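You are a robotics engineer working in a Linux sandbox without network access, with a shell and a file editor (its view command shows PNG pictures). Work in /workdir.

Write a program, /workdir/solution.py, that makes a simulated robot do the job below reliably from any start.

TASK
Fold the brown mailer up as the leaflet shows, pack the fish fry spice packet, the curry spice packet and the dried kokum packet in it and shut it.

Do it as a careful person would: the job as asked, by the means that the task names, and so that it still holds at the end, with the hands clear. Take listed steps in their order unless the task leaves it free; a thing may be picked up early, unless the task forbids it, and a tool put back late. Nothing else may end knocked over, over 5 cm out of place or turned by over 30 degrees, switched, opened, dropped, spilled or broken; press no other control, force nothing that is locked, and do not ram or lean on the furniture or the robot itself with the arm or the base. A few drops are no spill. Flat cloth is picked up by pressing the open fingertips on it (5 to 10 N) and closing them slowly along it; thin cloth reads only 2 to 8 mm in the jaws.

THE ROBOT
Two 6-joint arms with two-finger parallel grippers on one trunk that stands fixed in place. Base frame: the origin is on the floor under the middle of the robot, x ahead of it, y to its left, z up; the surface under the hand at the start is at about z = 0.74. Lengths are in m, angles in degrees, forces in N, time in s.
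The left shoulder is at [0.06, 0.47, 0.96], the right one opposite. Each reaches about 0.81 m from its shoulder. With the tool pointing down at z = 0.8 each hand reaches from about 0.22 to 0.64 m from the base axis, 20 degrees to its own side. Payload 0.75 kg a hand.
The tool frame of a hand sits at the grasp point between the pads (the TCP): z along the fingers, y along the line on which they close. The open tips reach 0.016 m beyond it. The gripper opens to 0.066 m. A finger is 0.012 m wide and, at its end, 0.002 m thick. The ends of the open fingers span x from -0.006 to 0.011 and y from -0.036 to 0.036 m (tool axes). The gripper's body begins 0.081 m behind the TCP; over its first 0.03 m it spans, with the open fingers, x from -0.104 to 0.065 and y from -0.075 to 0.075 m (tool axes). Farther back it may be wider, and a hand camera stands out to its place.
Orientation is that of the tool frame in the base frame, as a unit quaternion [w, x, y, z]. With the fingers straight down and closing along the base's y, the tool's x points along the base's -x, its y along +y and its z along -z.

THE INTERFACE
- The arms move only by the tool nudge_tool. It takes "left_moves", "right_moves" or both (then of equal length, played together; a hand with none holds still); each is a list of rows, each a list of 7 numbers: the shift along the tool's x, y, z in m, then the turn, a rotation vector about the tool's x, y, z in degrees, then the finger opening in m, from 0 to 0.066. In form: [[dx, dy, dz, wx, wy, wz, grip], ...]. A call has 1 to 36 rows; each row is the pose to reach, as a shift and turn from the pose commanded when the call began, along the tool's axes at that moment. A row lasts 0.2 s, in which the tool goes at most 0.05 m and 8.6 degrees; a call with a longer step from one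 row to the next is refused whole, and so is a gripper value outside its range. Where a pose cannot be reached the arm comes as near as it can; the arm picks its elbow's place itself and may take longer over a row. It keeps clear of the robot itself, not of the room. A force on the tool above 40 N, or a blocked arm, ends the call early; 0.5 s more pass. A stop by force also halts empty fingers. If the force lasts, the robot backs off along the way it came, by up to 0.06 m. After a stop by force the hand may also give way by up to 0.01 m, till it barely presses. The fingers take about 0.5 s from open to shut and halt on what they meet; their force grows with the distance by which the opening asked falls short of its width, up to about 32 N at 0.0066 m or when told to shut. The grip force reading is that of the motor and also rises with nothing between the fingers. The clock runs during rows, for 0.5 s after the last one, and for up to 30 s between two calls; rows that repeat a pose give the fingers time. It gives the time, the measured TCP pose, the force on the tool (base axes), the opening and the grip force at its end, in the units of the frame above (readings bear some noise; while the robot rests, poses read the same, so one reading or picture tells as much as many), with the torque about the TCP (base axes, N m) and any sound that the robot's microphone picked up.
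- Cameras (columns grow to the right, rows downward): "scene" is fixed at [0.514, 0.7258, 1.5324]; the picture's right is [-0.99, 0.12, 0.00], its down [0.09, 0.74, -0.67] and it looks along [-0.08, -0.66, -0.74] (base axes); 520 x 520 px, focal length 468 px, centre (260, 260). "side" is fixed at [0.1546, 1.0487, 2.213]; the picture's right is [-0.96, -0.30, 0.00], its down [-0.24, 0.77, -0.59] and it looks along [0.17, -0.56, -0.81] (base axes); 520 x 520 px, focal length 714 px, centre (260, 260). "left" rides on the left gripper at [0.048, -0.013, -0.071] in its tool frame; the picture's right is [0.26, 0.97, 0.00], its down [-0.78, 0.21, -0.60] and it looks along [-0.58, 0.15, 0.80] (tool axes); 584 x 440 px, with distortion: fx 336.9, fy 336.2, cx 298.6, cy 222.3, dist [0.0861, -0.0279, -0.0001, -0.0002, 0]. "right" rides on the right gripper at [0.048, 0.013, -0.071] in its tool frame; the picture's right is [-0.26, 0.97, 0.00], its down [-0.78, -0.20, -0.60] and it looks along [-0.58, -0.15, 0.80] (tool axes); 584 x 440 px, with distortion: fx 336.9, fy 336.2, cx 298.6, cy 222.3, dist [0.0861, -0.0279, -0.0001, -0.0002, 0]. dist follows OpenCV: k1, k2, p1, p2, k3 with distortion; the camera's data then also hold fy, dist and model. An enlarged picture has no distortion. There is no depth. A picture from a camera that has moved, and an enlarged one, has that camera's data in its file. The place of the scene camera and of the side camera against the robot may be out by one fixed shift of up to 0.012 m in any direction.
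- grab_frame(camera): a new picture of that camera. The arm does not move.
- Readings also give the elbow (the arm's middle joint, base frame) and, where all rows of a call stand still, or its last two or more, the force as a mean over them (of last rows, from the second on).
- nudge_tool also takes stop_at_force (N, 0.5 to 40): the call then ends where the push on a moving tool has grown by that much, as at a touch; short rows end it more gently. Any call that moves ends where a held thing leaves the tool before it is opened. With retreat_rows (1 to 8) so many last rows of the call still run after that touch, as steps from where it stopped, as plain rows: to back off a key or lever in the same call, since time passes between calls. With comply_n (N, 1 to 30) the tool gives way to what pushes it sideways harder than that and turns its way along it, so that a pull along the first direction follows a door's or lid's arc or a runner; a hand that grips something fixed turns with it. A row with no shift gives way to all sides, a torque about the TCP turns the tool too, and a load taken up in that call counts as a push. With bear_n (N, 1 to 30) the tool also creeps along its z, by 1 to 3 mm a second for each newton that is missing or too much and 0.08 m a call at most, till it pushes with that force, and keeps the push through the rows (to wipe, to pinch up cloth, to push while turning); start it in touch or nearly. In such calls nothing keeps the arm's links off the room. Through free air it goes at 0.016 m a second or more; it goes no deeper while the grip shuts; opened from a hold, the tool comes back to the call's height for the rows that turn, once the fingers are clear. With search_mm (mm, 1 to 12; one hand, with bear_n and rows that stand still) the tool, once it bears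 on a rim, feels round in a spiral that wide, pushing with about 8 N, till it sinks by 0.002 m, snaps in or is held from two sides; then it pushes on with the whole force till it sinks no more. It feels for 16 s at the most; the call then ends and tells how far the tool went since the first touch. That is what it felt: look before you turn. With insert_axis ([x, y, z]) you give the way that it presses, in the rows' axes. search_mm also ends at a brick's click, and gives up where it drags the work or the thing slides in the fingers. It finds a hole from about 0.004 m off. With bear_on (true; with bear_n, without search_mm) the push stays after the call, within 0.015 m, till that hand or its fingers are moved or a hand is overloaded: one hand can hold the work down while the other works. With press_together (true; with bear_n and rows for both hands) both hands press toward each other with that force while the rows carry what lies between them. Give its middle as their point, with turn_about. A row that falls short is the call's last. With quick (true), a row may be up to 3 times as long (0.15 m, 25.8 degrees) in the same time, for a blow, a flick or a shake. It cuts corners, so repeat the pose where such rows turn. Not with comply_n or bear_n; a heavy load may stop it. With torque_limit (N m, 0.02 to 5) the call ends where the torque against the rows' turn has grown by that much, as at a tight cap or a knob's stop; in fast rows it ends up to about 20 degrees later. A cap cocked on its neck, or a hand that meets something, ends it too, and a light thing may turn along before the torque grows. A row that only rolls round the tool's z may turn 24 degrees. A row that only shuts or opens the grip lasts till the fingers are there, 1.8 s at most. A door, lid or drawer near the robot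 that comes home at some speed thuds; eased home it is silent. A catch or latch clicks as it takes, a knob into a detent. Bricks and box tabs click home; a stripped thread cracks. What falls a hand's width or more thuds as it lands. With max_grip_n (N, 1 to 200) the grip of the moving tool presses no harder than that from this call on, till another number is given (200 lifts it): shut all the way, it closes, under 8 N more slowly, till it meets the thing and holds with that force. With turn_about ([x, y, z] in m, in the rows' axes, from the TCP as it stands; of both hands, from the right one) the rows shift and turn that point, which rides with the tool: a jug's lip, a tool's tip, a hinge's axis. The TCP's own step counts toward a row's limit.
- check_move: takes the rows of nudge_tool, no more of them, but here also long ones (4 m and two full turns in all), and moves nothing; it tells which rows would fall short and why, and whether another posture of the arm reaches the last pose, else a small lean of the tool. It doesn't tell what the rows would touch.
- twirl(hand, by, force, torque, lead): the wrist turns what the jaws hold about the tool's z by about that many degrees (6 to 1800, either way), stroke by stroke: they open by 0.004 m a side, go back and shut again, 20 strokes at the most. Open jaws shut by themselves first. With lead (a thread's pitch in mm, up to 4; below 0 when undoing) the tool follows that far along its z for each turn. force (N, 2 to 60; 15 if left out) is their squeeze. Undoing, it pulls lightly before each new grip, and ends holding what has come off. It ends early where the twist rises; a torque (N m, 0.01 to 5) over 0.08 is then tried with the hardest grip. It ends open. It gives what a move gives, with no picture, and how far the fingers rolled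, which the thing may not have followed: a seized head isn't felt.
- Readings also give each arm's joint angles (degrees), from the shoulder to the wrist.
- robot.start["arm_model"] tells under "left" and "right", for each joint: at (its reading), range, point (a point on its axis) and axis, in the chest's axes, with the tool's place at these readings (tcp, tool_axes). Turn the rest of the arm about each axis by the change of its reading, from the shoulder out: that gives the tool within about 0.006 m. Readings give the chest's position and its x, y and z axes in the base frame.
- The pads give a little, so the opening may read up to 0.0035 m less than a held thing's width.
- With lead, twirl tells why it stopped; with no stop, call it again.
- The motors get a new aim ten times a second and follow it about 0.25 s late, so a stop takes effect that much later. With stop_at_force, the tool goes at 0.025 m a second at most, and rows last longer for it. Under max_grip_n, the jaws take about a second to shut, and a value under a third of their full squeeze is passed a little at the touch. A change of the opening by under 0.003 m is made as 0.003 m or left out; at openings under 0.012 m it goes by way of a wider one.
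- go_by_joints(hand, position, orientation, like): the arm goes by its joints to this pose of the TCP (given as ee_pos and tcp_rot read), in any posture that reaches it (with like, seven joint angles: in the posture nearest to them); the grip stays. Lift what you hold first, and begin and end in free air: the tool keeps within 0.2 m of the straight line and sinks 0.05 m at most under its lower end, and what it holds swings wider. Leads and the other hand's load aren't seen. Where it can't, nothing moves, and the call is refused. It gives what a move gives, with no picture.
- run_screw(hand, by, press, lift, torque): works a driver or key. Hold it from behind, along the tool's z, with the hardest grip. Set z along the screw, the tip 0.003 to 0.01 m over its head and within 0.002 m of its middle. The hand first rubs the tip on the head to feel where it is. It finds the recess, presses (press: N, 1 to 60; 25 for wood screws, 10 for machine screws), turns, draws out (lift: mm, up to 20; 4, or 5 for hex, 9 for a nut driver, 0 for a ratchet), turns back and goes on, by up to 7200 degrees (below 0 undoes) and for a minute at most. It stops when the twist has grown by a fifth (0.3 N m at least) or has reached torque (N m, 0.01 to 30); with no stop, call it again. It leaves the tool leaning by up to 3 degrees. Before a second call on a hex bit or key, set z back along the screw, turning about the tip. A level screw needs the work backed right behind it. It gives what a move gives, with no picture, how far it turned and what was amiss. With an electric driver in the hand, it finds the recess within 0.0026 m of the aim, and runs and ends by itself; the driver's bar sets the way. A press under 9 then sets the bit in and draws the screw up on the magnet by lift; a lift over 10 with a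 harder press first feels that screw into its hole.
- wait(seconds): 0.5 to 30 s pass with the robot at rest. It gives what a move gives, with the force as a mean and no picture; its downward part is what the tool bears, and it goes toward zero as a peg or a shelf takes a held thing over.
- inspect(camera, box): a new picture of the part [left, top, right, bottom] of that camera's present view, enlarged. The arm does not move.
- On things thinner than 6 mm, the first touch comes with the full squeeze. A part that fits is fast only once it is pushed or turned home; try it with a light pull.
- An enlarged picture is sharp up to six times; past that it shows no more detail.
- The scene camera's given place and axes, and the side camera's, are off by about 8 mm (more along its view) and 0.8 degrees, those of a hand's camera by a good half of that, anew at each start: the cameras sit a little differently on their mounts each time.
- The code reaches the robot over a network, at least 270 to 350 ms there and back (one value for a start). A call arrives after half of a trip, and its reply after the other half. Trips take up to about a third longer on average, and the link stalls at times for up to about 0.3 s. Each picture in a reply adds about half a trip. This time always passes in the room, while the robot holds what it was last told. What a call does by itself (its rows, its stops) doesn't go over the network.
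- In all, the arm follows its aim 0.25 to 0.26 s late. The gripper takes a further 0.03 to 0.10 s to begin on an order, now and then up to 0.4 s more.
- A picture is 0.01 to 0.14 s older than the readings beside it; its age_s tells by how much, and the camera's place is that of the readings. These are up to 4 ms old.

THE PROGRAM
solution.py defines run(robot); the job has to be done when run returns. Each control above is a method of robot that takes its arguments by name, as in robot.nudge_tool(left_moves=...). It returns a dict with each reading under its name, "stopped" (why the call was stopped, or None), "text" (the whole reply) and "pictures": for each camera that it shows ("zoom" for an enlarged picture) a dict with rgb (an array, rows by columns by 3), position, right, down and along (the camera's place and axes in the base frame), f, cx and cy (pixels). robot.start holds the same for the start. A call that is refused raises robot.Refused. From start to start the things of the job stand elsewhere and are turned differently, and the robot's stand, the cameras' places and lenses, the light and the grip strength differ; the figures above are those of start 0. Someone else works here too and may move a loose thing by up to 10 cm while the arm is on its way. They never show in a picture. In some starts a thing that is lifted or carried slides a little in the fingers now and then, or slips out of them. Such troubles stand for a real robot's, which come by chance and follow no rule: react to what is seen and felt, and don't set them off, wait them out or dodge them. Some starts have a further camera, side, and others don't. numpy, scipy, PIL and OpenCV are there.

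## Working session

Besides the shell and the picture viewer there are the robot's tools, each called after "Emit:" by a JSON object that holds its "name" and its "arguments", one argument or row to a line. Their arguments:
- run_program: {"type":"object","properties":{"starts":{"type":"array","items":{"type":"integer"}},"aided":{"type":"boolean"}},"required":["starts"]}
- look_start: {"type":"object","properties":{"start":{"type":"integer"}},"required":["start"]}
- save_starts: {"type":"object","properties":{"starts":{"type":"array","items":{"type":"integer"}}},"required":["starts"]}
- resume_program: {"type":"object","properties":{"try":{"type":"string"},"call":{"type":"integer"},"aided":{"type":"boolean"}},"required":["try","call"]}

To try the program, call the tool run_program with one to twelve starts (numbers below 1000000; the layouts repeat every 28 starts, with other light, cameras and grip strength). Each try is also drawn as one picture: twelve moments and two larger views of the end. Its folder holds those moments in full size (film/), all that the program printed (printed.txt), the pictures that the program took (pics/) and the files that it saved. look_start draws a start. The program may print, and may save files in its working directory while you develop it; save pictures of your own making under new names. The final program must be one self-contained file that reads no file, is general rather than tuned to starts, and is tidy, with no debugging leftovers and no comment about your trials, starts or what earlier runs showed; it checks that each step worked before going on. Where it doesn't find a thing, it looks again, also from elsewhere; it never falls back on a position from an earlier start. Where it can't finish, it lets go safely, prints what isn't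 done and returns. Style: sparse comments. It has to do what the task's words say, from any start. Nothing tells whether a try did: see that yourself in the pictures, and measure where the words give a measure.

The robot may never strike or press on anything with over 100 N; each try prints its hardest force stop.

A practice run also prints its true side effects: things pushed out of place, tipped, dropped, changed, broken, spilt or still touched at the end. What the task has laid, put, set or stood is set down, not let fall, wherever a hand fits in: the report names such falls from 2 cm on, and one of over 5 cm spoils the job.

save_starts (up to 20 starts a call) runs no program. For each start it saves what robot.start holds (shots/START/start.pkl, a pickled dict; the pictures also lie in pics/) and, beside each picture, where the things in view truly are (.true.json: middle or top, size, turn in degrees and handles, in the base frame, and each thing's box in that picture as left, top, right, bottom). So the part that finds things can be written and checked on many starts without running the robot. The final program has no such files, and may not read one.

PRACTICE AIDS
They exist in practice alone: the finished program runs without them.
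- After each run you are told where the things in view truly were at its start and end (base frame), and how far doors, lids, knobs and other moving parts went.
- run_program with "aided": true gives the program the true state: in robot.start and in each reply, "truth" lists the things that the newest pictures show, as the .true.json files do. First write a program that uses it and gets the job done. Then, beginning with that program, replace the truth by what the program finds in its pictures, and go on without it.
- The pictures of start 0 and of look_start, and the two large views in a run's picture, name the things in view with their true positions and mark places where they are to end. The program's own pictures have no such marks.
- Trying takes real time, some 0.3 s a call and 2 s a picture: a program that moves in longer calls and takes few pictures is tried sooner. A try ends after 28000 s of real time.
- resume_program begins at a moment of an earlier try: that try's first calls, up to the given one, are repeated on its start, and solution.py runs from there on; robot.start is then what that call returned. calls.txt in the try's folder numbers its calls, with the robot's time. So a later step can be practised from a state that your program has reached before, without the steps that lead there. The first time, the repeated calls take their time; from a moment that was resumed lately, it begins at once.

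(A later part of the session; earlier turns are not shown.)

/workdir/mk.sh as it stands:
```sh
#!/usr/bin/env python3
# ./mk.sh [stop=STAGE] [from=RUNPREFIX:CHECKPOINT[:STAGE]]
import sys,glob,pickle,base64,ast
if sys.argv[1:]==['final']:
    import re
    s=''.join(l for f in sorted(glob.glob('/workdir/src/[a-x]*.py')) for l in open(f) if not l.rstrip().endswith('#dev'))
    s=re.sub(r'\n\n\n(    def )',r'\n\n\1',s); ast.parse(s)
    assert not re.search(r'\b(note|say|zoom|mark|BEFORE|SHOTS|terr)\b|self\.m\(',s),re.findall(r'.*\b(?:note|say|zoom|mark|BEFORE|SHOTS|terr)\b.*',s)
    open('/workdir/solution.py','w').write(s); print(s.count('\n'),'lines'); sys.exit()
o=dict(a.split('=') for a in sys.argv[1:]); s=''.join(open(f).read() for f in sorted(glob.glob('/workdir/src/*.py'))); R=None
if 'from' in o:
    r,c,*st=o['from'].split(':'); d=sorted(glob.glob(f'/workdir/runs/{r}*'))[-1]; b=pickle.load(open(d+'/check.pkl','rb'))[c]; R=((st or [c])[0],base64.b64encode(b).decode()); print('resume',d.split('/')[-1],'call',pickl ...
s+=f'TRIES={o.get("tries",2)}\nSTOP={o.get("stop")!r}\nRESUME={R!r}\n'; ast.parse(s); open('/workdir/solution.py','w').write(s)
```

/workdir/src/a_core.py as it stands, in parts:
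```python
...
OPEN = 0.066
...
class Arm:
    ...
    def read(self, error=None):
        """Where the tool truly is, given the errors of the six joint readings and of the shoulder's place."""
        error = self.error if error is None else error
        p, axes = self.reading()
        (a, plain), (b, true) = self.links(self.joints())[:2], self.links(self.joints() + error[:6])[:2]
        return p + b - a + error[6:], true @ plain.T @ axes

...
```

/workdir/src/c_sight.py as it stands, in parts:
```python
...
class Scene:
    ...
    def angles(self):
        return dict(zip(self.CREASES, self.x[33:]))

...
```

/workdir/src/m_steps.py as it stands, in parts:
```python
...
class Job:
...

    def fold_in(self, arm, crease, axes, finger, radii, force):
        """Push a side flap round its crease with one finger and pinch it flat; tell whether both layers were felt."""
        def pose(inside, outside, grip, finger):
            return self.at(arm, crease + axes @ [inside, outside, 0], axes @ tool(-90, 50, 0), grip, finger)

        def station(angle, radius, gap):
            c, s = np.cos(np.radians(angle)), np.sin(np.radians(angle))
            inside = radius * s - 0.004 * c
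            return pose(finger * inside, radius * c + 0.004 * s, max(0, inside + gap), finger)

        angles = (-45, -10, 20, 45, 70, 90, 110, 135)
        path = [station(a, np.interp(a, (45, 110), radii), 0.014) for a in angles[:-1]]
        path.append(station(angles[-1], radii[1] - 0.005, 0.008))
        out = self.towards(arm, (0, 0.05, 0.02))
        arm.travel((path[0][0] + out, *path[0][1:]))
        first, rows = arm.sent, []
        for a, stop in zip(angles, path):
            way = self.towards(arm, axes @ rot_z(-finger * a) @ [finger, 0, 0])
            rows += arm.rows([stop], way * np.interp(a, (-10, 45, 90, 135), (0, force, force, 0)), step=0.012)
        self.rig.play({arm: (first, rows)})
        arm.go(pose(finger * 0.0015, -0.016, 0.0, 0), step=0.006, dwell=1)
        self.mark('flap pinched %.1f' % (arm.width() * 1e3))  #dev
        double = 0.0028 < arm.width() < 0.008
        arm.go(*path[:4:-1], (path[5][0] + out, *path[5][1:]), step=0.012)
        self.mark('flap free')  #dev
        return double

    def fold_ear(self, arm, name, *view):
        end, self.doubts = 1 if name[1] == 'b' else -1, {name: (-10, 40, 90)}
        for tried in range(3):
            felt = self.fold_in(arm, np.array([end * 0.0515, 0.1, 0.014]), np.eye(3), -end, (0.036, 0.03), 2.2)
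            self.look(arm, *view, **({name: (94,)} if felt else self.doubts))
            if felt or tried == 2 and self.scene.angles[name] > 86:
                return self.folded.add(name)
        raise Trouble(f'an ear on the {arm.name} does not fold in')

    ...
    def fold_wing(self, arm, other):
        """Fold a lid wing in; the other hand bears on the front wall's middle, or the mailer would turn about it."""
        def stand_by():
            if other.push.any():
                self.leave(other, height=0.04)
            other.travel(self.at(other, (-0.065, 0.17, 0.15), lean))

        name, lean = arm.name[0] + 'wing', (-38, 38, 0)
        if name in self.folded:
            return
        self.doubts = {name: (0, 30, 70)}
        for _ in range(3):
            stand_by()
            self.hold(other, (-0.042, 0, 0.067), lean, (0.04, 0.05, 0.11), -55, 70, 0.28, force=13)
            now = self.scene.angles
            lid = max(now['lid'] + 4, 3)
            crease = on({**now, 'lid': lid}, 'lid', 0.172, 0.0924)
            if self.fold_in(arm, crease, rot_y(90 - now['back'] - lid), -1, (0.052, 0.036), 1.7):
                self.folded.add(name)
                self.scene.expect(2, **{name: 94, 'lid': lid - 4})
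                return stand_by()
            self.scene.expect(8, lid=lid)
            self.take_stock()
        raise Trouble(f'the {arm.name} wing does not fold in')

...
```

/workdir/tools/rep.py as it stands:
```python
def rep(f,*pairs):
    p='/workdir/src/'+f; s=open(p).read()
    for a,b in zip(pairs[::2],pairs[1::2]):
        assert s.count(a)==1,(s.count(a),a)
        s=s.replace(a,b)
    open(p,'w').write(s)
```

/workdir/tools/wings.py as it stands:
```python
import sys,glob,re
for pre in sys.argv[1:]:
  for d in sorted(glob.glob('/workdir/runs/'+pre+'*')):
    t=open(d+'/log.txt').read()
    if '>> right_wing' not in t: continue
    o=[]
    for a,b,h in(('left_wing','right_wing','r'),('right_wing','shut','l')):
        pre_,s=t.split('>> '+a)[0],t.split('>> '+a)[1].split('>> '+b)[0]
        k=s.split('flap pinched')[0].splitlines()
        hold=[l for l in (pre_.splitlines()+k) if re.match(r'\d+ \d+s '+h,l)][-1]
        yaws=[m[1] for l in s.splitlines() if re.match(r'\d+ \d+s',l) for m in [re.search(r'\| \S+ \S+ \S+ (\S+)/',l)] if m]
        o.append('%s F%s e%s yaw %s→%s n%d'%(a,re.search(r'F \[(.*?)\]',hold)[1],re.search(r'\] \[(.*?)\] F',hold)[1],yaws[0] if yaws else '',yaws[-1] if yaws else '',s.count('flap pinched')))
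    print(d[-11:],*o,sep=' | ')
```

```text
truly, at the start (base frame, m): brown mailer middle [0.328, 0.069, 0.741], turned -105.0 degrees; fish fry spice packet middle [0.421, -0.37, 0.752], turned -52.0 degrees; brown mailer inside top [0.332, 0.068, 0.743], turned -105.0 degrees; curry spice packet middle [0.499, -0.316, 0.752], turned -59.0 degrees; dried kokum packet middle [0.577, -0.261, 0.752], turned -53.0 degrees; brown mailer back wall middle [0.413, 0.046, 0.741], turned to -0.0 degrees (shut 90.0, open 0.0); brown mailer right back ear middle [0.379, -0.072, 0.741], turned to 0.0 degrees (shut 90.0, open 0.0); brown mailer right outer wall middle [0.291, -0.066, 0.741], turned to -0.0 degrees (shut 90.0, open 0.0); brown mailer front wall middle [0.244, 0.092, 0.741], turned to -0.0 degrees (shut 90.0, open 0.0); brown mailer lid middle [0.496, 0.023, 0.741], turned to -0.0 degrees (shut 90.0, open 0.0); brown mailer right front ear middle [0.212, -0.026, 0.741], turned to -0.0 degrees (shut 90.0, open 0.0); brown mailer left back ear middle [0.444, 0.165, 0.741], turned to 0.0 degrees (shut 90.0, open 0.0); brown mailer right wall top middle [0.281, -0.104, 0.741], turned to 0.0 degrees (shut 90.0, open 0.0); brown mailer left outer wall middle [0.365, 0.204, 0.741], turned to -0.0 degrees (shut 90.0, open 0.0); brown mailer right lid wing middle [0.464, -0.091, 0.741], turned to 0.0 degrees (shut 90.0, open 0.0); brown mailer left front ear middle [0.277, 0.21, 0.741], turned to -0.0 degrees (shut 90.0, open 0.0)
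truly, at the end (base frame, m): brown mailer middle [0.32, 0.147, 0.741], turned -84.0 degrees; fish fry spice packet middle [0.318, 0.155, 0.751], turned -84.0 degrees; brown mailer inside top [0.324, 0.147, 0.743], turned -84.0 degrees; curry spice packet middle [0.32, 0.15, 0.767], turned -84.0 degrees; dried kokum packet middle [0.32, 0.149, 0.783], turned -84.0 degrees; brown mailer left wall top middle [0.309, 0.246, 0.814], turned to 90.9 degrees (shut 90.0, open 0.0); brown mailer left outer wall middle [0.309, 0.25, 0.778], turned to 89.6 degrees (shut 90.0, open 0.0); brown mailer left lid wing middle [0.313, 0.236, 0.786], turned to 94.6 degrees (shut 90.0, open 0.0); brown mailer left inner wall middle [0.31, 0.243, 0.779], turned to 88.6 degrees (shut 90.0, open 0.0); brown mailer left back ear middle [0.337, 0.249, 0.776], turned to 89.5 degrees (shut 90.0, open 0.0); brown mailer left front ear middle [0.28, 0.243, 0.777], turned to 89.5 degrees (shut 90.0, open 0.0); brown mailer lid middle [0.321, 0.147, 0.812], turned to 91.3 degrees (shut 90.0, open 0.0); brown mailer back wall middle [0.371, 0.152, 0.778], turned to 91.0 degrees (shut 90.0, open 0.0); brown mailer tuck flap middle [0.272, 0.141, 0.777], turned to 88.4 degrees (shut 90.0, open 0.0); brown mailer front wall middle [0.269, 0.141, 0.778], turned to 89.3 degrees (shut 90.0, open 0.0); brown mailer right wall top middle [0.332, 0.047, 0.814], turned to 92.9 degrees (shut 90.0, open 0.0)
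truly, parts that move: brown mailer back wall turns from 90 (shut) to 0 (open) degrees: -0 at the start, -0 to 150.6 on the way, 91 at the end; brown mailer right back ear turns from 90 (shut) to 0 (open) degrees: 0 at the start, -37.7 to 172 on the way, 89.5 at the end; brown mailer right outer wall turns from 90 (shut) to 0 (open) degrees: -0 at the start, -0 to 90.3 on the way, 89.6 at the end; brown mailer front wall turns from 90 (shut) to 0 (open) degrees: -0 at the start, -0 to 136.2 on the way, 89.3 at the end; brown mailer lid turns from 90 (shut) to 0 (open) degrees: -0 at the start, -61.5 to 91.5 on the way, 91.3 at the end; brown mailer right front ear turns from 90 (shut) to 0 (open) degrees: -0 at the start, -8.2 to 172 on the way, 89.5 at the end; brown mailer left back ear turns from 90 (shut) to 0 (open) degrees: 0 at the start, -37.7 to 172 on the way, 89.5 at the end; brown mailer right wall top turns from 90 (shut) to 0 (open) degrees: 0 at the start, -0.1 to 99 on the way, 92.9 at the end

start 122: the program ran to its end; ended at 729 s after 371 calls; force stops 0; side effects: none; picture: runs/091_start122/film.png
truly, at the start (base frame, m): brown mailer middle [0.337, 0.225, 0.741], turned -73.0 degrees; fish fry spice packet middle [0.3, -0.165, 0.752], turned -81.0 degrees; brown mailer inside top [0.341, 0.226, 0.743], turned -73.0 degrees; curry spice packet middle [0.395, -0.155, 0.752], turned -88.0 degrees; dried kokum packet middle [0.489, -0.146, 0.752], turned -82.0 degrees; brown mailer right front ear middle [0.29, 0.082, 0.741], turned to -0.0 degrees (shut 90.0, open 0.0); brown mailer right outer wall middle [0.378, 0.091, 0.741], turned to -0.0 degrees (shut 90.0, open 0.0); brown mailer front wall middle [0.253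, 0.199, 0.741], turned to -0.0 degrees (shut 90.0, open 0.0); brown mailer right wall top middle [0.39, 0.053, 0.741], turned to 0.0 degrees (shut 90.0, open 0.0); brown mailer right back ear middle [0.456, 0.132, 0.741], turned to 0.0 degrees (shut 90.0, open 0.0); brown mailer back wall middle [0.422, 0.25, 0.741], turned to -0.0 degrees (shut 90.0, open 0.0); brown mailer right inner wall middle [0.401, 0.015, 0.741], turned to 0.0 degrees (shut 90.0, open 0.0); brown mailer left front ear middle [0.219, 0.317, 0.741], turned to -0.0 degrees (shut 90.0, open 0.0); brown mailer right lid wing middle [0.538, 0.162, 0.741], turned to 0.0 degrees (shut 90.0, open 0.0); brown mailer left outer wall middle [0.296, 0.358, 0.741], turned to -0.0 degrees (shut 90.0, open 0.0); brown mailer lid middle [0.504, 0.276, 0.741], turned to -0.0 degrees (shut 90.0, open 0.0)
truly, at the end (base frame, m): brown mailer middle [0.323, 0.13, 0.741], turned -80.0 degrees; fish fry spice packet middle [0.321, 0.135, 0.751], turned -80.0 degrees; brown mailer inside top [0.327, 0.13, 0.743], turned -80.0 degrees; curry spice packet middle [0.322, 0.131, 0.767], turned -79.0 degrees; dried kokum packet middle [0.321, 0.131, 0.783], turned -81.0 degrees; brown mailer left wall top middle [0.306, 0.228, 0.814], turned to 91.0 degrees (shut 90.0, open 0.0); brown mailer left outer wall middle [0.306, 0.232, 0.778], turned to 89.6 degrees (shut 90.0, open 0.0); brown mailer left lid wing middle [0.31, 0.219, 0.786], turned to 93.8 degrees (shut 90.0, open 0.0); brown mailer left back ear middle [0.334, 0.233, 0.776], turned to 89.5 degrees (shut 90.0, open 0.0); brown mailer left inner wall middle [0.307, 0.225, 0.779], turned to 88.4 degrees (shut 90.0, open 0.0); brown mailer left front ear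 middle [0.278, 0.223, 0.777], turned to 89.5 degrees (shut 90.0, open 0.0); narrow parcel tray middle [0.395, -0.155, 0.745], turned -84.0 degrees; brown mailer lid middle [0.323, 0.13, 0.812], turned to 91.4 degrees (shut 90.0, open 0.0); brown mailer right wall top middle [0.34, 0.031, 0.814], turned to 92.7 degrees (shut 90.0, open 0.0); brown mailer right front ear middle [0.311, 0.026, 0.777], turned to 89.5 degrees (shut 90.0, open 0.0); brown mailer back wall middle [0.373, 0.138, 0.778], turned to 91.0 degrees (shut 90.0, open 0.0)
truly, parts that move: brown mailer right front ear turns from 90 (shut) to 0 (open) degrees: -0 at the start, -4.8 to 172 on the way, 89.5 at the end; brown mailer right outer wall turns from 90 (shut) to 0 (open) degrees: -0 at the start, -0 to 90.3 on the way, 89.6 at the end; brown mailer front wall turns from 90 (shut) to 0 (open) degrees: -0 at the start, -0 to 133.4 on the way, 89.3 at the end; brown mailer right wall top turns from 90 (shut) to 0 (open) degrees: 0 at the start, -0.2 to 98.9 on the way, 92.7 at the end; brown mailer right back ear turns from 90 (shut) to 0 (open) degrees: 0 at the start, -38.5 to 172 on the way, 89.5 at the end; brown mailer back wall turns from 90 (shut) to 0 (open) degrees: -0 at the start, -0 to 150.7 on the way, 91 at the end; brown mailer right inner wall turns from 90 (shut) to 0 (open) degrees: 0 at the start, 0 to 110.1 on the way, 86.5 at the end; brown mailer left front ear turns from 90 (shut) to 0 (open) degrees: -0 at the start, -0 to 172 on the way, 89.5 at the end

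start 123: the program ran to its end; ended at 756 s after 378 calls; force stops 1, the hardest at 40 N; side effects: none; picture: runs/091_start123/film.png
truly, at the start (base frame, m): brown mailer middle [0.342, 0.041, 0.741], turned -94.0 degrees; fish fry spice packet middle [0.364, -0.317, 0.752], turned -81.0 degrees; brown mailer inside top [0.346, 0.041, 0.743], turned -94.0 degrees; curry spice packet middle [0.459, -0.307, 0.752], turned -88.0 degrees; dried kokum packet middle [0.553, -0.296, 0.752], turned -82.0 degrees; narrow parcel tray middle [0.459, -0.307, 0.745], turned -84.0 degrees; brown mailer back wall middle [0.43, 0.034, 0.741], turned to -0.0 degrees (shut 90.0, open 0.0); brown mailer right inner wall middle [0.325, -0.177, 0.741], turned to 0.0 degrees (shut 90.0, open 0.0); brown mailer front wall middle [0.254, 0.048, 0.741], turned to -0.0 degrees (shut 90.0, open 0.0); brown mailer right outer wall middle [0.331, -0.099, 0.741], turned to -0.0 degrees (shut 90.0, open 0.0); brown mailer right back ear middle [0.419, -0.088, 0.741], turned to 0.0 degrees (shut 90.0, open 0.0); brown mailer right front ear middle [0.246, -0.075, 0.741], turned to -0.0 degrees (shut 90.0, open 0.0); brown mailer right wall top middle [0.328, -0.138, 0.741], turned to 0.0 degrees (shut 90.0, open 0.0); brown mailer left outer wall middle [0.353, 0.18, 0.741], turned to -0.0 degrees (shut 90.0, open 0.0); brown mailer left back ear middle [0.438, 0.157, 0.741], turned to 0.0 degrees (shut 90.0, open 0.0); brown mailer lid middle [0.516, 0.027, 0.741], turned to -0.0 degrees (shut 90.0, open 0.0)
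truly, at the end (base frame, m): brown mailer middle [0.319, 0.112, 0.741], turned -88.0 degrees; brown mailer inside top [0.323, 0.112, 0.743], turned -88.0 degrees; curry spice packet middle [0.318, 0.114, 0.767], turned -87.0 degrees; dried kokum packet middle [0.321, 0.112, 0.783], turned -88.0 degrees; brown mailer left wall top middle [0.315, 0.212, 0.814], turned to 93.2 degrees (shut 90.0, open 0.0); brown mailer left outer wall middle [0.315, 0.215, 0.778], turned to 89.6 degrees (shut 90.0, open 0.0); brown mailer left lid wing middle [0.317, 0.202, 0.786], turned to 93.8 degrees (shut 90.0, open 0.0); brown mailer left front ear middle [0.286, 0.211, 0.777], turned to 89.5 degrees (shut 90.0, open 0.0); brown mailer left inner wall middle [0.315, 0.208, 0.779], turned to 86.3 degrees (shut 90.0, open 0.0); brown mailer left back ear middle [0.343, 0.213, 0.776], turned to 89.5 degrees (shut 90.0, open 0.0); brown mailer right wall top middle [0.322, 0.011, 0.814], turned to 94.2 degrees (shut 90.0, open 0.0); narrow parcel tray middle [0.459, -0.307, 0.745], turned -84.0 degrees; brown mailer right outer wall middle [0.322, 0.008, 0.778], turned to 89.6 degrees (shut 90.0, open 0.0); brown mailer right front ear middle [0.293, 0.01, 0.777], turned to 89.5 degrees (shut 90.0, open 0.0); brown mailer right inner wall middle [0.322, 0.015, 0.778], turned to 85.2 degrees (shut 90.0, open 0.0); brown mailer right lid wing middle [0.324, 0.022, 0.786], turned to 94.2 degrees (shut 90.0, open 0.0)
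truly, parts that move: brown mailer back wall turns from 90 (shut) to 0 (open) degrees: -0 at the start, -0 to 150.9 on the way, 91 at the end; brown mailer right inner wall turns from 90 (shut) to 0 (open) degrees: 0 at the start, 0 to 111.1 on the way, 85.2 at the end; brown mailer front wall turns from 90 (shut) to 0 (open) degrees: -0 at the start, -0 to 136.4 on the way, 89.3 at the end; brown mailer right outer wall turns from 90 (shut) to 0 (open) degrees: -0 at the start, -0.1 to 90.3 on the way, 89.6 at the end; brown mailer right back ear turns from 90 (shut) to 0 (open) degrees: 0 at the start, -38.4 to 172 on the way, 89.5 at the end; brown mailer right front ear turns from 90 (shut) to 0 (open) degrees: -0 at the start, -8.5 to 172 on the way, 89.5 at the end; brown mailer right wall top turns from 90 (shut) to 0 (open) degrees: 0 at the start, -0.1 to 99.1 on the way, 94.2 at the end; brown mailer left outer wall turns from 90 (shut) to 0 (open) degrees: -0 at the start, -0 to 90.4 on the way, 89.6 at the end
TROUBLE a move was cut short

start 124: the program ran to its end; ended at 728 s after 380 calls; force stops 0; side effects: none; picture: runs/091_start124/film.png
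truly, at the start (base frame, m): brown mailer middle [0.257, 0.034, 0.741], turned -101.0 degrees; fish fry spice packet middle [0.495, -0.31, 0.752], turned 81.0 degrees; brown mailer inside top [0.261, 0.033, 0.743], turned -101.0 degrees; curry spice packet middle [0.402, -0.29, 0.752], turned 74.0 degrees; dried kokum packet middle [0.309, -0.271, 0.752], turned 80.0 degrees; brown mailer back wall middle [0.344, 0.016, 0.741], turned to -0.0 degrees (shut 90.0, open 0.0); brown mailer lid middle [0.428, -0.001, 0.741], turned to -0.0 degrees (shut 90.0, open 0.0); brown mailer left back ear middle [0.366, 0.137, 0.741], turned to 0.0 degrees (shut 90.0, open 0.0); brown mailer right back ear middle [0.318, -0.104, 0.741], turned to 0.0 degrees (shut 90.0, open 0.0); brown mailer left lid wing middle [0.451, 0.116, 0.741], turned to 0.0 degrees (shut 90.0, open 0.0); brown mailer right lid wing middle [0.404, -0.117, 0.741], turned to 0.0 degrees (shut 90.0, open 0.0); brown mailer left outer wall middle [0.285, 0.171, 0.741], turned to -0.0 degrees (shut 90.0, open 0.0); brown mailer tuck flap middle [0.509, -0.017, 0.741], turned to -0.0 degrees (shut 90.0, open 0.0); brown mailer right outer wall middle [0.23, -0.104, 0.741], turned to -0.0 degrees (shut 90.0, open 0.0); brown mailer front wall middle [0.171, 0.051, 0.741], turned to -0.0 degrees (shut 90.0, open 0.0); brown mailer left wall top middle [0.293, 0.21, 0.741], turned to 0.0 degrees (shut 90.0, open 0.0)
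truly, at the end (base frame, m): brown mailer middle [0.311, 0.11, 0.741], turned -85.0 degrees; fish fry spice packet middle [0.306, 0.12, 0.751], turned 95.0 degrees; brown mailer inside top [0.315, 0.111, 0.743], turned -85.0 degrees; curry spice packet middle [0.31, 0.113, 0.767], turned 95.0 degrees; dried kokum packet middle [0.309, 0.109, 0.783], turned 94.0 degrees; brown mailer left wall top middle [0.303, 0.21, 0.814], turned to 91.2 degrees (shut 90.0, open 0.0); brown mailer left outer wall middle [0.302, 0.214, 0.778], turned to 89.6 degrees (shut 90.0, open 0.0); brown mailer left lid wing middle [0.305, 0.201, 0.786], turned to 93.4 degrees (shut 90.0, open 0.0); brown mailer left inner wall middle [0.303, 0.206, 0.779], turned to 88.2 degrees (shut 90.0, open 0.0); brown mailer left back ear middle [0.331, 0.212, 0.776], turned to 89.5 degrees (shut 90.0, open 0.0); brown mailer left front ear middle [0.274, 0.208, 0.777], turned to 89.5 degrees (shut 90.0, open 0.0); narrow parcel tray middle [0.402, -0.29, 0.745], turned 78.0 degrees; brown mailer right wall top middle [0.319, 0.01, 0.814], turned to 93.6 degrees (shut 90.0, open 0.0); brown mailer right outer wall middle [0.319, 0.007, 0.778], turned to 89.6 degrees (shut 90.0, open 0.0); brown mailer right front ear middle [0.29, 0.008, 0.777], turned to 89.5 degrees (shut 90.0, open 0.0); brown mailer right lid wing middle [0.32, 0.02, 0.786], turned to 92.8 degrees (shut 90.0, open 0.0)
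truly, parts that move: brown mailer back wall turns from 90 (shut) to 0 (open) degrees: -0 at the start, -0 to 148.4 on the way, 91 at the end; brown mailer lid turns from 90 (shut) to 0 (open) degrees: -0 at the start, -58.9 to 91.5 on the way, 90.9 at the end; brown mailer left back ear turns from 90 (shut) to 0 (open) degrees: 0 at the start, -32.5 to 172 on the way, 89.5 at the end; brown mailer right back ear turns from 90 (shut) to 0 (open) degrees: 0 at the start, -32.5 to 172 on the way, 89.5 at the end; brown mailer left lid wing turns from 90 (shut) to 0 (open) degrees: 0 at the start, -21.2 to 172 on the way, 93.4 at the end; brown mailer right lid wing turns from 90 (shut) to 0 (open) degrees: 0 at the start, -17.1 to 172 on the way, 92.8 at the end; brown mailer left outer wall turns from 90 (shut) to 0 (open) degrees: -0 at the start, -0 to 90.4 on the way, 89.6 at the end; brown mailer tuck flap turns from 90 (shut) to 0 (open) degrees: -0 at the start, -1.5 to 131.3 on the way, 88.8 at the end
```

```bash
cd /workdir; cp -r src old/src_091; ./sm 091 | cut -c1-260; grep -h -E 'detour|^glance 0|\[ *-?[0-9]+\. +-?[0-9]+\.\]' runs/091*/notes.txt | cut -c1-160 | head; grep -B12 -A3 TROUBLE runs/091_start123/log.txt | cut -c1-150; grep inside runs/091_start123/notes.txt
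```

```text
091_start107 ('end', 712) back_wall:167 left_wing:29
091_start108 ('end', 738) left_latch:60 left_wing:42
091_start114 ('end', 686) left_wing:30
091_start119 ('end', 704) left_wing:30
091_start120 ('end', 716) front_wall:94 left_wing:30
091_start121 ('end', 746) left_wing:30 right_wing:78
091_start122 ('end', 728) left_wing:29 right_wing:69
091_start123 ('end', 755) trouble1:16 back_wall1:73 front_wall1:81 hold_front1:9 left_ears1:25 left_side1:30 left_latch1:31 left_wing:30
     TROUBLE a move was cut short [('back_wall', 1079), ('set_back', 1061), ('bring', 968), ('slide', 953), ('play', 306)]
091_start124 ('end', 727) left_side:44 left_wing:29
091_start23 ('end', 711) pack:117 left_wing:28
091_start25 ('end', 722) pack:129 left_wing:29
091_start8 ('end', 718) back_wall:156 left_wing:31
glance  fish 0.84 5 -0 38 -89[-64.  -6.] curr 0.82 4 3 -11 1 drie 0.93 0 10 -17 1
glance  fish 0.92 -3 -30 117 -66[-10.  72.] curr 0.76 -4 5 4 0 drie 0.95 0 9 -2 -0
glance  fish 0.88 17 -1 -2 7[-16.  31.] curr 0.91 1 0 -6 0 drie 0.95 -1 -3 3 0
detour 0.03 0.0053001585066431225 0.03209677420029893
LEAN right 0.5 41.0 [0.32 0.19 0.75]
57 111s r [313 189 859] [ 1  1 -1] F [ 0  0 -3] w0.0  | 329 237 0 0/0 back=40 lwing=20
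58 113s l [285 412 934] [-3  0 -3] F [2 1 0] w65.9  | 329 237 0 0/0 back=40
## 59 look l 112/121/124/m-27/m103/m102 2 2 -0.3 back=41(40) lwing=10?
60 117s l [375 454 850] [2 0 2] F [-3  0  0] w0.0  | 329 237 0 0/0 lwing=20
60 117s r [327  21 846] [-1  0 -2] F [ 3  5 -1] w0.0  | 329 237 0 0/0 lwing=20
61 118s l [372 454 768] [-1  0  1] F [1 0 0] w0.0  | 329 237 0 0/0 lwing=20
61 118s r [327  21 769] [-1 -1  1] F [-1  1  2] w0.0  | 329 237 0 0/0 lwing=20
62 120s l [371 454 761] [-2  1  1] F [-1  0 18] w0.0  | 329 237 0 0/0 lwing=20
62 120s r [326  19 761] [-2 -3  0] F [-1 -4 15] w0.0  | 329 237 0 0/0 lwing=20
63 125s l [448 447 758] [-20   3  -3] F [-1  0  0] w0.0 stopped in row 21 (left hand): the force on the tool passed its limit at 40 N (the readings ar
63 125s r [375  12 761] [-1 -5  0] F [0 0 3] w0.0 stopped in row 21 (left hand): the force on the tool passed its limit at 40 N (the readings are from
## TROUBLE a move was cut short [('back_wall', 1079), ('set_back', 1061), ('bring', 968), ('slide', 953), ('play', 306)]
## 64 125s >> trouble1
65 127s l [448 447 758] [0 0 0] F [ 0  0 -1] w0.0  | 357 236 0 3/0 lwing=20
66 129s l [456 446 874] [1 0 7] F [ 0  0 -2] w0.0  | 357 236 0 3/0 lwing=20
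inside fish fry 0.9629167389350378 5 1 0 0 in box [ 1. -0. 11.] yaw 92 tilt 0
inside curry 0.9593360487996508 4 1 -0 0 in box [ 0.  2. 27.] yaw 91 tilt 0
inside dried kokum 0.968111289529207 4 1 0 0 in box [ 2.  1. 43.] yaw 90 tilt 0
```

```bash
cd /workdir; for n in 121 122; do echo == $n; sed -n '/>> pack/,$p' runs/091_start$n/notes.txt | grep -v glance | sed -E 's/(lbe|lfe|rbe|rfe|lin|rin|lout|rout|ltop|rtop|front|back)=[-0-9()?]+ ?//g' | cut -c1-120 | sed -n '/fold_tuck/,$p'; done
```

```text
== 121
284 560s >> fold_tuck
290 look l 90/m69 -6 1 0.7 lid=-30(-31) tuck=-5 lwing=-2(-3) rwing=-8(-9)
hold off [ 2. -2.  6.]
293 pinched 1.9 | 329 109 0 2/0 lid=-31 lwing=-3 rwing=-9 tuck=-3
295 farthest w 1.9 | 329 109 0 2/0 lid=13 lwing=-11 rwing=-9 tuck=131
300 look l -3/80/89/82/m-15/m21/m51/m62 -4 4 -0.3 tuck=73(76) lwing=9(-3)? rwing=-5(-9)
300 599s >> left_wing
307 look l 73/m54 -6 7 -0.7 tuck=73(76) lwing=7(-3) rwing=-6
hold off [-0. -5.  3.]
310 flap pinched 3.5 | 329 109 -1 2/0 lid=4 lwing=172 tuck=75
311 flap free | 329 109 -1 2/0 lid=2 lwing=95 tuck=75
313 629s >> right_wing
320 look r 102/m106 -9 -2 -0.1 lid=5(2) tuck=71(75) lwing=98(95) rwing=-4
hold off [ 2. 13.  8.]
327 look r 114/m78 -9 -3 -0.2 lid=5(1) tuck=71(75) lwing=95 
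hold off [-6.  2. -2.]
330 flap pinched 0.0 | 329 141 -1 6/0 rwing=48 tuck=75
331 flap free | 329 140 -1 5/0 lid=2 rwing=46
339 look l 7/-4/-18/m82/m94/m93 -3 -1 -0.2 lid=-4(-7) tuck=70(74) lwing=95(95) rwing=25(46)?
345 look r 114/m101 -3 0 -0.2 lid=-3(-7) tuck=68 lwing=93(95) rwing=28?
hold off [-4.  0.  3.]
348 flap pinched 4.1 | 329 141 -1 5/0 lid=2 rwing=172 tuck=74
349 flap free | 329 141 -1 5/0 lwing=95 rwing=94
353 707s >> shut
355 look l 45/m38 -9 4 0.0 lid=5(-0) tuck=65(74) lwing=97(95) rwing=93(94)
357 astride | 328 142 -1 5/0 lwing=95 rwing=94 tuck=74
358 tuck in | 324 142 -1 6/0 lid=32 lwing=95 rwing=94 tuck=114
359 ((50, 116, 0.036, 0.038), array([-0.003, -0.001,  0.002])) | 324 142 -1 6/0 lid=46 lwing=95 rwing=94 tuck=115
360 ((66, 111, 0.036, 0.035), array([-0.003, -0.001,  0.001])) | 324 142 -1 6/0 lid=62 lwing=95 rwing=94 tuck=111
361 ((73, -12), array([0.002, 0.001, 0.001])) | 323 143 -1 6/0 lid=65 lwing=95 rwing=94 tuck=107
362 ((82, 0), array([0.002, 0.001, 0.002])) | 323 143 -1 6/0 lid=75 lwing=95 rwing=94 tuck=102
363 ((91, 8), array([0.001, 0.001, 0.002])) | 323 143 -1 6/0 lid=85 lwing=95 rwing=94 tuck=94
364 pressed 1 | 321 146 -1 6/0 lid=92 lwing=95 rwing=94 tuck=88
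365 left | 320 147 -1 6/0 lid=91 lwing=95 tuck=88
367 look l -28/3/38/56/m-44/m-46/m24/m40 -6 0 0.2 lid=92(91) tuck=92(88)? lwing=89(95)? rwing=92?
373 746s >> end
END 320 147 -1 6/0 lid=91 lwing=95 tuck=88
== 122
290 554s >> fold_tuck
295 look l 72/m52 -4 1 0.5 lid=-30(-31) tuck=-6 lwing=2(-4) rwing=-9(-10)
hold off [ 2. -2.  6.]
298 pinched 2.0 | 327 112 -1 5/0 lid=-31 lwing=-4 rwing=-10 tuck=-4
300 farthest w 2.0 | 327 111 0 4/0 lid=12 lwing=-12 rwing=-10 tuck=132
305 look l 18/77/74/79 -6 1 1.3 tuck=73(76) lwing=-1(-4) rwing=-6(-10)
305 591s >> left_wing
312 look l 74 -6 3 1.8 tuck=74(76) lwing=-1(-4) rwing=-8
hold off [-2. -3.  1.]
315 flap pinched 4.2 | 327 111 0 4/0 lid=5 lwing=172 tuck=76
316 flap free | 327 111 -1 4/0 lwing=94 tuck=76
318 620s >> right_wing
324 look r 95/m70 -3 -3 0.3 lid=3(0) tuck=74(76) lwing=92(94)? rwing=-8
hold off [-7.  5.  1.]
327 flap pinched 0.0 | 331 124 -1 9/0 rwing=84
328 flap free | 331 127 -1 9/0 rwing=67
336 look l -4/36/61/m113/m118/m125 -1 -2 0.1 lid=-1(-3) tuck=72(75) lwing=94(94) rwing=70
342 look r 67 -2 -3 -0.4 lid=2(-3) tuck=71 lwing=94(94)? rwing=64
hold off [0. 3. 1.]
345 flap pinched 3.6 | 330 127 -1 8/0 lid=5 rwing=172 tuck=75
346 flap free | 330 127 -1 8/0 rwing=94 tuck=75
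350 689s >> shut
352 look l 84/m60 -7 2 1.1 lid=3(1) tuck=71(75) lwing=96(94) rwing=98
354 astride | 329 128 -1 8/0 lwing=94 rwing=94 tuck=75
355 tuck in | 326 127 -1 9/0 lid=33 lwing=94 rwing=94 tuck=115
356 ((50, 116, 0.036, 0.038), array([-0.002, -0.002,  0.002])) | 326 127 -1 9/0 lid=45 lwing=94 rwing=94 tuck=116
357 ((66, 111, 0.036, 0.035), array([-0.002, -0.001,  0.001])) | 326 127 -1 9/0 lid=62 lwing=94 rwing=94 tuck=112
358 ((73, -12), array([0.003, 0.001, 0.004])) | 325 128 -1 10/0 lid=62 lwing=94 rwing=94 tuck=108
359 ((82, 0), array([0.001, 0.001, 0.001])) | 324 128 -1 10/0 lid=75 lwing=94 rwing=94 tuck=102
360 ((91, 8), array([0.001, 0.001, 0.001])) | 324 128 -1 10/0 lid=85 lwing=94 rwing=94 tuck=94
361 pressed 1 | 324 129 -1 10/0 lid=92 lwing=94 rwing=94 tuck=88
362 left | 323 130 -1 10/0 lid=91 lwing=94 tuck=88
364 look l 3/12/58/68/m-7/m-7/m49/m51 3 -3 0.0 lid=93(91) tuck=92(88)? lwing=91(94)? rwing=92?
370 728s >> end
END 323 130 -1 10/0 lid=91 lwing=94 
```

```bash
cd /workdir; for n in 121 122 120; do echo == $n; sed -n '/>> right_wing/,/flap free/p' runs/091_start$n/log.txt | sed -E 's/(lbe|lfe|rbe|rfe|lin|rin|lout|rout|ltop|rtop|front|back)=[-0-9()?]+ ?//g' | cut -c1-130; done; python3 tools/wings.py 09 | cut -c1-150| tail -40
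```

```text
== 121
## 313 629s >> right_wing
314 633s l [246 291 905] [-2  3  0] F [ 2 -2  1] w0.0  | 328 106 -1 2/0 lwing=95 rwing=-9
315 634s l [276 123 913] [1 4 1] F [-1  1  1] w0.0  | 328 106 -1 2/0 lid=2 lwing=95 rwing=-9 tuck=75
316 636s l [273 121 833] [-1  2  0] F [0 0 1] w0.0  | 328 106 -1 2/0 lid=2 lwing=95 tuck=75
317 637s l [275 121 829] [1 1 4] F [-3  8 23] w0.0  | 328 106 -1 2/0 lid=2 lwing=95 tuck=75
318 639s l [273 121 829] [-1  2  1] F [ 0  2 16] w0.0  | 328 106 -1 2/0 lid=2 lwing=95 tuck=75
319 640s r [248 -71 926] [0 0 1] F [ 1  3 -2] w65.9  | 328 106 -1 2/0 lid=2 lwing=95 tuck=75
## 320 look r 102/m106 -9 -2 -0.1 lid=5(2) tuck=71(75) lwing=98(95) rwing=-4
## hold off [ 2. 13.  8.]
321 643s l [273 120 840] [0 0 1] F [ 0  0 -2] w0.0  | 327 108 -1 2/0 lwing=95 tuck=75
322 644s l [271 108 834] [0 0 2] F [0 3 1] w0.0  | 327 108 -1 2/0 lwing=95 tuck=75
323 645s l [265 109 822] [-6  1 -2] F [-1  0 12] w0.0  | 327 108 -1 2/0 tuck=75
324 647s l [265 109 819] [-6  2 -3] F [-2  2 14] w0.0  | 328 108 -1 2/0 tuck=75
325 648s l [265 109 819] [-6  2  0] F [-3  5 17] w0.0  | 328 107 -1 2/0 tuck=75
326 649s r [246 -82 925] [-1  1  0] F [ 1  3 -1] w65.9  | 328 107 -1 2/0 tuck=75
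## 327 look r 114/m78 -9 -3 -0.2 lid=5(1) tuck=71(75) lwing=95 
## hold off [-6.  2. -2.]
328 654s r [409 -79 903] [1 1 3] F [-4 -2  2] w0.0  | 328 107 -1 2/0 rwing=-9
329 658s r [369  12 874] [11 -9  1] F [-2 -7  1] w32.4  | 333 112 -1 5/0 rwing=97 tuck=75
330 661s r [365  19 876] [1 0 2] F [-2 -2  2] w0.0  | 329 141 -1 6/0 rwing=48 tuck=75
## 330 flap pinched 0.0 | 329 141 -1 6/0 rwing=48 tuck=75
331 663s r [355 -51 892] [0 0 0] F [ 2  3 -2] w54.8  | 329 140 -1 5/0 lid=2 rwing=46
## 331 flap free | 329 140 -1 5/0 lid=2 rwing=46
== 122
## 318 620s >> right_wing
319 623s l [231 281 902] [-2  1 -2] F [ 1 -2 -1] w0.0  | 327 110 -1 4/0 lwing=94 rwing=-10
320 624s l [270 113 914] [-2 -1  3] F [-1  3  1] w0.0  | 327 110 -1 4/0 lwing=94 rwing=-10 tuck=76
321 626s l [270 113 833] [-3 -1  0] F [-1  0  1] w0.0  | 327 110 -1 4/0 lwing=94 tuck=76
322 627s l [268 114 822] [-4  0 -2] F [-1 -1 15] w0.0  | 327 111 -1 4/0 lwing=94 tuck=76
LEAN right 11.0 170.0 [ 0.27 -0.07  0.91]
323 630s r [260 -81 921] [ 0 -1 -2] F [ 1  3 -2] w65.5  | 327 111 -1 4/0 lwing=94 tuck=76
## 324 look r 95/m70 -3 -3 0.3 lid=3(0) tuck=74(76) lwing=92(94)? rwing=-8
## hold off [-7.  5.  1.]
325 636s r [423 -75 898] [ 1 -2  0] F [-2 -2  0] w0.0  | 327 111 -1 4/0 lwing=94 rwing=-10
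326 640s r [373  21 872] [ 6 -6 -1] F [-1 -5  2] w33.3  | 330 116 -1 6/0 rwing=104 tuck=76
327 642s r [376  21 874] [ 2 -3  0] F [-2 -4  2] w0.0  | 331 124 -1 9/0 rwing=84
## 327 flap pinched 0.0 | 331 124 -1 9/0 rwing=84
328 645s r [366 -50 890] [-2 -3 -2] F [ 1  3 -3] w55.4  | 331 127 -1 9/0 rwing=67
## 328 flap free | 331 127 -1 9/0 rwing=67
== 120
## 331 649s >> right_wing
332 652s l [247 285 904] [0 1 0] F [ 1 -2  0] w0.0  | 320 113 -1 3/0 lwing=94 rwing=-8
333 654s l [281 112 913] [ 2 -3  2] F [-1  3  0] w0.0  | 320 113 -1 3/0 lwing=94 rwing=-8 tuck=75
334 655s l [278 114 833] [-1 -1  1] F [0 0 1] w0.0  | 320 113 -1 3/0 lwing=94 tuck=75
335 657s l [278 117 825] [-1  2  1] F [ 0  2 16] w0.0  | 320 113 -1 3/0 lwing=94 tuck=75
336 658s r [259 -75 926] [0 1 1] F [ 1  3 -2] w66.0  | 320 113 -1 3/0 lwing=94 tuck=75
## 337 look r 97/m68 8 -3 0.1 tuck=73(75) lwing=93(94)? rwing=-7
## hold off [-1.  4.  4.]
338 662s r [425 -72 899] [ 2 -1  1] F [-3 -1  1] w0.0  | 320 113 0 3/0 lwing=94 rwing=-8 tuck=75
339 667s r [371  27 874] [ 1 -2  1] F [-2 -5  0] w33.2  | 320 113 -1 3/0 lid=-4 rwing=128 tuck=75
340 669s r [375  28 874] [-2  1  0] F [-2 -3  1] w4.4  | 320 113 0 3/0 lid=4 rwing=172 tuck=75
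## 340 flap pinched 4.4 | 320 113 0 3/0 lid=4 rwing=172 tuck=75
341 672s r [369 -44 893] [0 0 0] F [ 3  3 -3] w55.4  | 320 113 0 3/0 lwing=94 rwing=93 tuck=75
## 341 flap free | 320 113 0 3/0 lwing=94 rwing=93 tuck=75
90_start100 | left_wing F-1  0 17 e-4 -2 -1 yaw 3→3 n1 | right_wing F 1  0 14 e-4 -1  0 yaw 3→4 n1
90_start112 | left_wing F 1  1 14 e-2 -2 -2 yaw 3→3 n1 | right_wing F-1  4 19 e-1  2  1 yaw 3→3 n1
90_start113 | left_wing F 1  0 17 e-1 -1  1 yaw 1→2 n1 | right_wing F-1  4 17 e-2  2  0 yaw 2→2 n1
90_start114 | left_wing F 0  4 14 e-5  2  1 yaw 4→4 n1 | right_wing F-1  1 14 e-1  4  0 yaw 4→4 n1
90_start115 | left_wing F-4 -5 17 e-4 -3 -1 yaw 3→6 n1 | right_wing F-1  2 16 e-2 -1  1 yaw 6→6 n1
90_start116 | left_wing F 0  1 16 e-1 -1  0 yaw 2→3 n1 | right_wing F 2 -1 19 e-1  0 -1 yaw 3→2 n1
90_start117 | left_wing F-1 -1 16 e-1 -2  1 yaw 1→1 n1 | right_wing F-1  5 17 e-1  3  0 yaw 1→1 n1
90_start118 | left_wing F-2  0 14 e-8 -2 -1 yaw 2→2 n1 | right_wing F-1 -2 15 e-5 -2 -1 yaw 2→1 n1
91_start107 | left_wing F-1 -3 16 e-3 -2  0 yaw 1→1 n1 | right_wing F 0  1 17 e-2  0  0 yaw 1→1 n1
91_start108 | left_wing F-2 -3  4 e 0 -9  1 yaw 2→3 n1 | right_wing F 2  0 13 e-2  0  1 yaw 3→3 n1
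91_start114 | left_wing F 0  0 16 e-6 -2  1 yaw 2→3 n1 | right_wing F 0  0 15 e-1  2 -1 yaw 3→2 n1
91_start119 | left_wing F 0  0 17 e0 0 1 yaw 1→2 n1 | right_wing F 0  4 17 e-1  1  0 yaw 2→1 n1
91_start120 | left_wing F 0  2 15 e-2 -1  0 yaw 3→3 n1 | right_wing F 0  2 16 e-1  2  1 yaw 3→3 n1
91_start121 | left_wing F-1 -3 17 e-2 -3  0 yaw 2→2 n1 | right_wing F-3  5 17 e-6  2  0 yaw 2→5 n2
91_start122 | left_wing F-1  2 14 e-3 -1 -2 yaw 4→4 n1 | right_wing F-1 -1 15 e-4  0 -2 yaw 4→8 n2
91_start123 | left_wing F 0  0 15 e-2 -1 -1 yaw 2→2 n1 | right_wing F-1  1 17 e-3 -1  1 yaw 2→2 n1
91_start124 | left_wing F 1 -1 16 e-2 -2  0 yaw 5→5 n1 | right_wing F-1  2 17 e0 2 0 yaw 5→5 n1
091_start23 | left_wing F-2 -1 16 e-3 -1  1 yaw 1→1 n1 | right_wing F 0  2 18 e-3  2  0 yaw 1→1 n1
091_start25 | left_wing F 0 -2 17 e-4 -2 -1 yaw 2→3 n1 | right_wing F 0  1 13 e-4 -1  0 yaw 3→2 n1
/091_start8 | left_wing F-1 -2 16 e-3 -1  0 yaw 2→2 n1 | right_wing F 0  4 18 e1 1 2 yaw 2→2 n1
```

```bash
cd /workdir; python3 - <<'E'
exec(open('/workdir/tools/rep.py').read())
rep('m_steps.py','''    def fold_in(self, arm, crease, axes, finger, radii, force):
        """Push a side flap round its crease with one finger and pinch it flat; tell whether both layers were felt."""
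''','''    def fold_in(self, arm, crease, axes, finger, radii, force, gap):
        """Push a side flap round its crease with one finger and pinch it flat; tell whether both layers were felt.

        Until the pinch, the other finger stays a gap behind the panel that the flap folds on to.
        """
''',"""        def station(angle, radius, gap):""","""        def station(angle, radius, behind):""",
"max(0, inside + gap), finger)","np.clip(inside + behind, 0, OPEN), finger)",
"radii), 0.014) for a in angles[:-1]]","radii), gap) for a in angles[:-1]]",
"radii[1] - 0.005, 0.008))","radii[1] - 0.005, gap - 0.006))",
"""            felt = self.fold_in(arm, np.array([end * 0.0515, 0.1, 0.014]), np.eye(3), -end, (0.036, 0.03), 2.2)""",
"""            felt = self.fold_in(arm, np.array([end * 0.0515, 0.1, 0.014]), np.eye(3), -end, (0.036, 0.03), 2.2, 0.014)""",
"(0.052, 0.036), 1.7):","(0.052, 0.036), 1.7, 0.025):")
E
./mk.sh tries=2 from=091_start121:left_wing
```

```text
resume 091_start121 call 300
```

```bash
cd /workdir; ./mk.sh tries=2 from=091_start121:right_wing stop=shut
```

```text
resume 091_start121 call 313
```

Emit:
{"name": "resume_program", "arguments": {
  "try": "091_start121",
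  "call": 313,
  "aided": true
}}

```text
start 121: the program ran to its end; ended at 661 s after 15 calls; force stops 0; side effects: none; picture: runs/092_start121/film.png
truly, at the start (base frame, m): brown mailer middle [0.328, 0.069, 0.741], turned -105.0 degrees; fish fry spice packet middle [0.421, -0.37, 0.752], turned -52.0 degrees; brown mailer inside top [0.332, 0.068, 0.743], turned -105.0 degrees; curry spice packet middle [0.499, -0.316, 0.752], turned -59.0 degrees; dried kokum packet middle [0.577, -0.261, 0.752], turned -53.0 degrees; brown mailer back wall middle [0.413, 0.046, 0.741], turned to -0.0 degrees (shut 90.0, open 0.0); brown mailer right back ear middle [0.379, -0.072, 0.741], turned to 0.0 degrees (shut 90.0, open 0.0); brown mailer right outer wall middle [0.291, -0.066, 0.741], turned to -0.0 degrees (shut 90.0, open 0.0); brown mailer front wall middle [0.244, 0.092, 0.741], turned to -0.0 degrees (shut 90.0, open 0.0); brown mailer lid middle [0.496, 0.023, 0.741], turned to -0.0 degrees (shut 90.0, open 0.0); brown mailer right front ear middle [0.212, -0.026, 0.741], turned to -0.0 degrees (shut 90.0, open 0.0); brown mailer left back ear middle [0.444, 0.165, 0.741], turned to 0.0 degrees (shut 90.0, open 0.0); brown mailer right wall top middle [0.281, -0.104, 0.741], turned to 0.0 degrees (shut 90.0, open 0.0); brown mailer left outer wall middle [0.365, 0.204, 0.741], turned to -0.0 degrees (shut 90.0, open 0.0); brown mailer right lid wing middle [0.464, -0.091, 0.741], turned to 0.0 degrees (shut 90.0, open 0.0); brown mailer left front ear middle [0.277, 0.21, 0.741], turned to -0.0 degrees (shut 90.0, open 0.0)
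truly, at the end (base frame, m): brown mailer middle [0.326, 0.108, 0.741], turned -88.0 degrees; fish fry spice packet middle [0.324, 0.117, 0.751], turned -88.0 degrees; brown mailer inside top [0.33, 0.108, 0.743], turned -88.0 degrees; curry spice packet middle [0.326, 0.111, 0.767], turned -88.0 degrees; dried kokum packet middle [0.325, 0.11, 0.783], turned -88.0 degrees; brown mailer left lid wing middle [0.345, 0.198, 0.862], turned to 94.9 degrees (shut 90.0, open 0.0); brown mailer left wall top middle [0.323, 0.208, 0.814], turned to 91.3 degrees (shut 90.0, open 0.0); brown mailer left front ear middle [0.294, 0.207, 0.777], turned to 89.5 degrees (shut 90.0, open 0.0); brown mailer left outer wall middle [0.323, 0.211, 0.778], turned to 89.6 degrees (shut 90.0, open 0.0); brown mailer left inner wall middle [0.323, 0.204, 0.779], turned to 88.1 degrees (shut 90.0, open 0.0); brown mailer left back ear middle [0.351, 0.209, 0.776], turned to 89.5 degrees (shut 90.0, open 0.0); brown mailer tuck flap middle [0.341, 0.108, 0.922], turned to 74.8 degrees (shut 90.0, open 0.0); brown mailer front wall middle [0.274, 0.106, 0.778], turned to 89.4 degrees (shut 90.0, open 0.0); brown mailer lid middle [0.375, 0.11, 0.864], turned to 1.3 degrees (shut 90.0, open 0.0); brown mailer back wall middle [0.377, 0.11, 0.778], turned to 90.9 degrees (shut 90.0, open 0.0); brown mailer right lid wing middle [0.351, 0.018, 0.862], turned to 93.0 degrees (shut 90.0, open 0.0)
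truly, parts that move: brown mailer back wall turns from 90 (shut) to 0 (open) degrees: -0 at the start, -0 to 150.6 on the way, 90.9 at the end; brown mailer right back ear turns from 90 (shut) to 0 (open) degrees: 0 at the start, -37.7 to 172 on the way, 89.5 at the end; brown mailer right outer wall turns from 90 (shut) to 0 (open) degrees: -0 at the start, -0 to 90.3 on the way, 89.6 at the end; brown mailer front wall turns from 90 (shut) to 0 (open) degrees: -0 at the start, -0 to 136.2 on the way, 89.4 at the end; brown mailer lid turns from 90 (shut) to 0 (open) degrees: -0 at the start, -61.5 to 12.7 on the way, 1.3 at the end; brown mailer right front ear turns from 90 (shut) to 0 (open) degrees: -0 at the start, -8.2 to 172 on the way, 89.5 at the end; brown mailer left back ear turns from 90 (shut) to 0 (open) degrees: 0 at the start, -37.7 to 172 on the way, 89.5 at the end; brown mailer right wall top turns from 90 (shut) to 0 (open) degrees: 0 at the start, -0.1 to 99 on the way, 93.5 at the end
```

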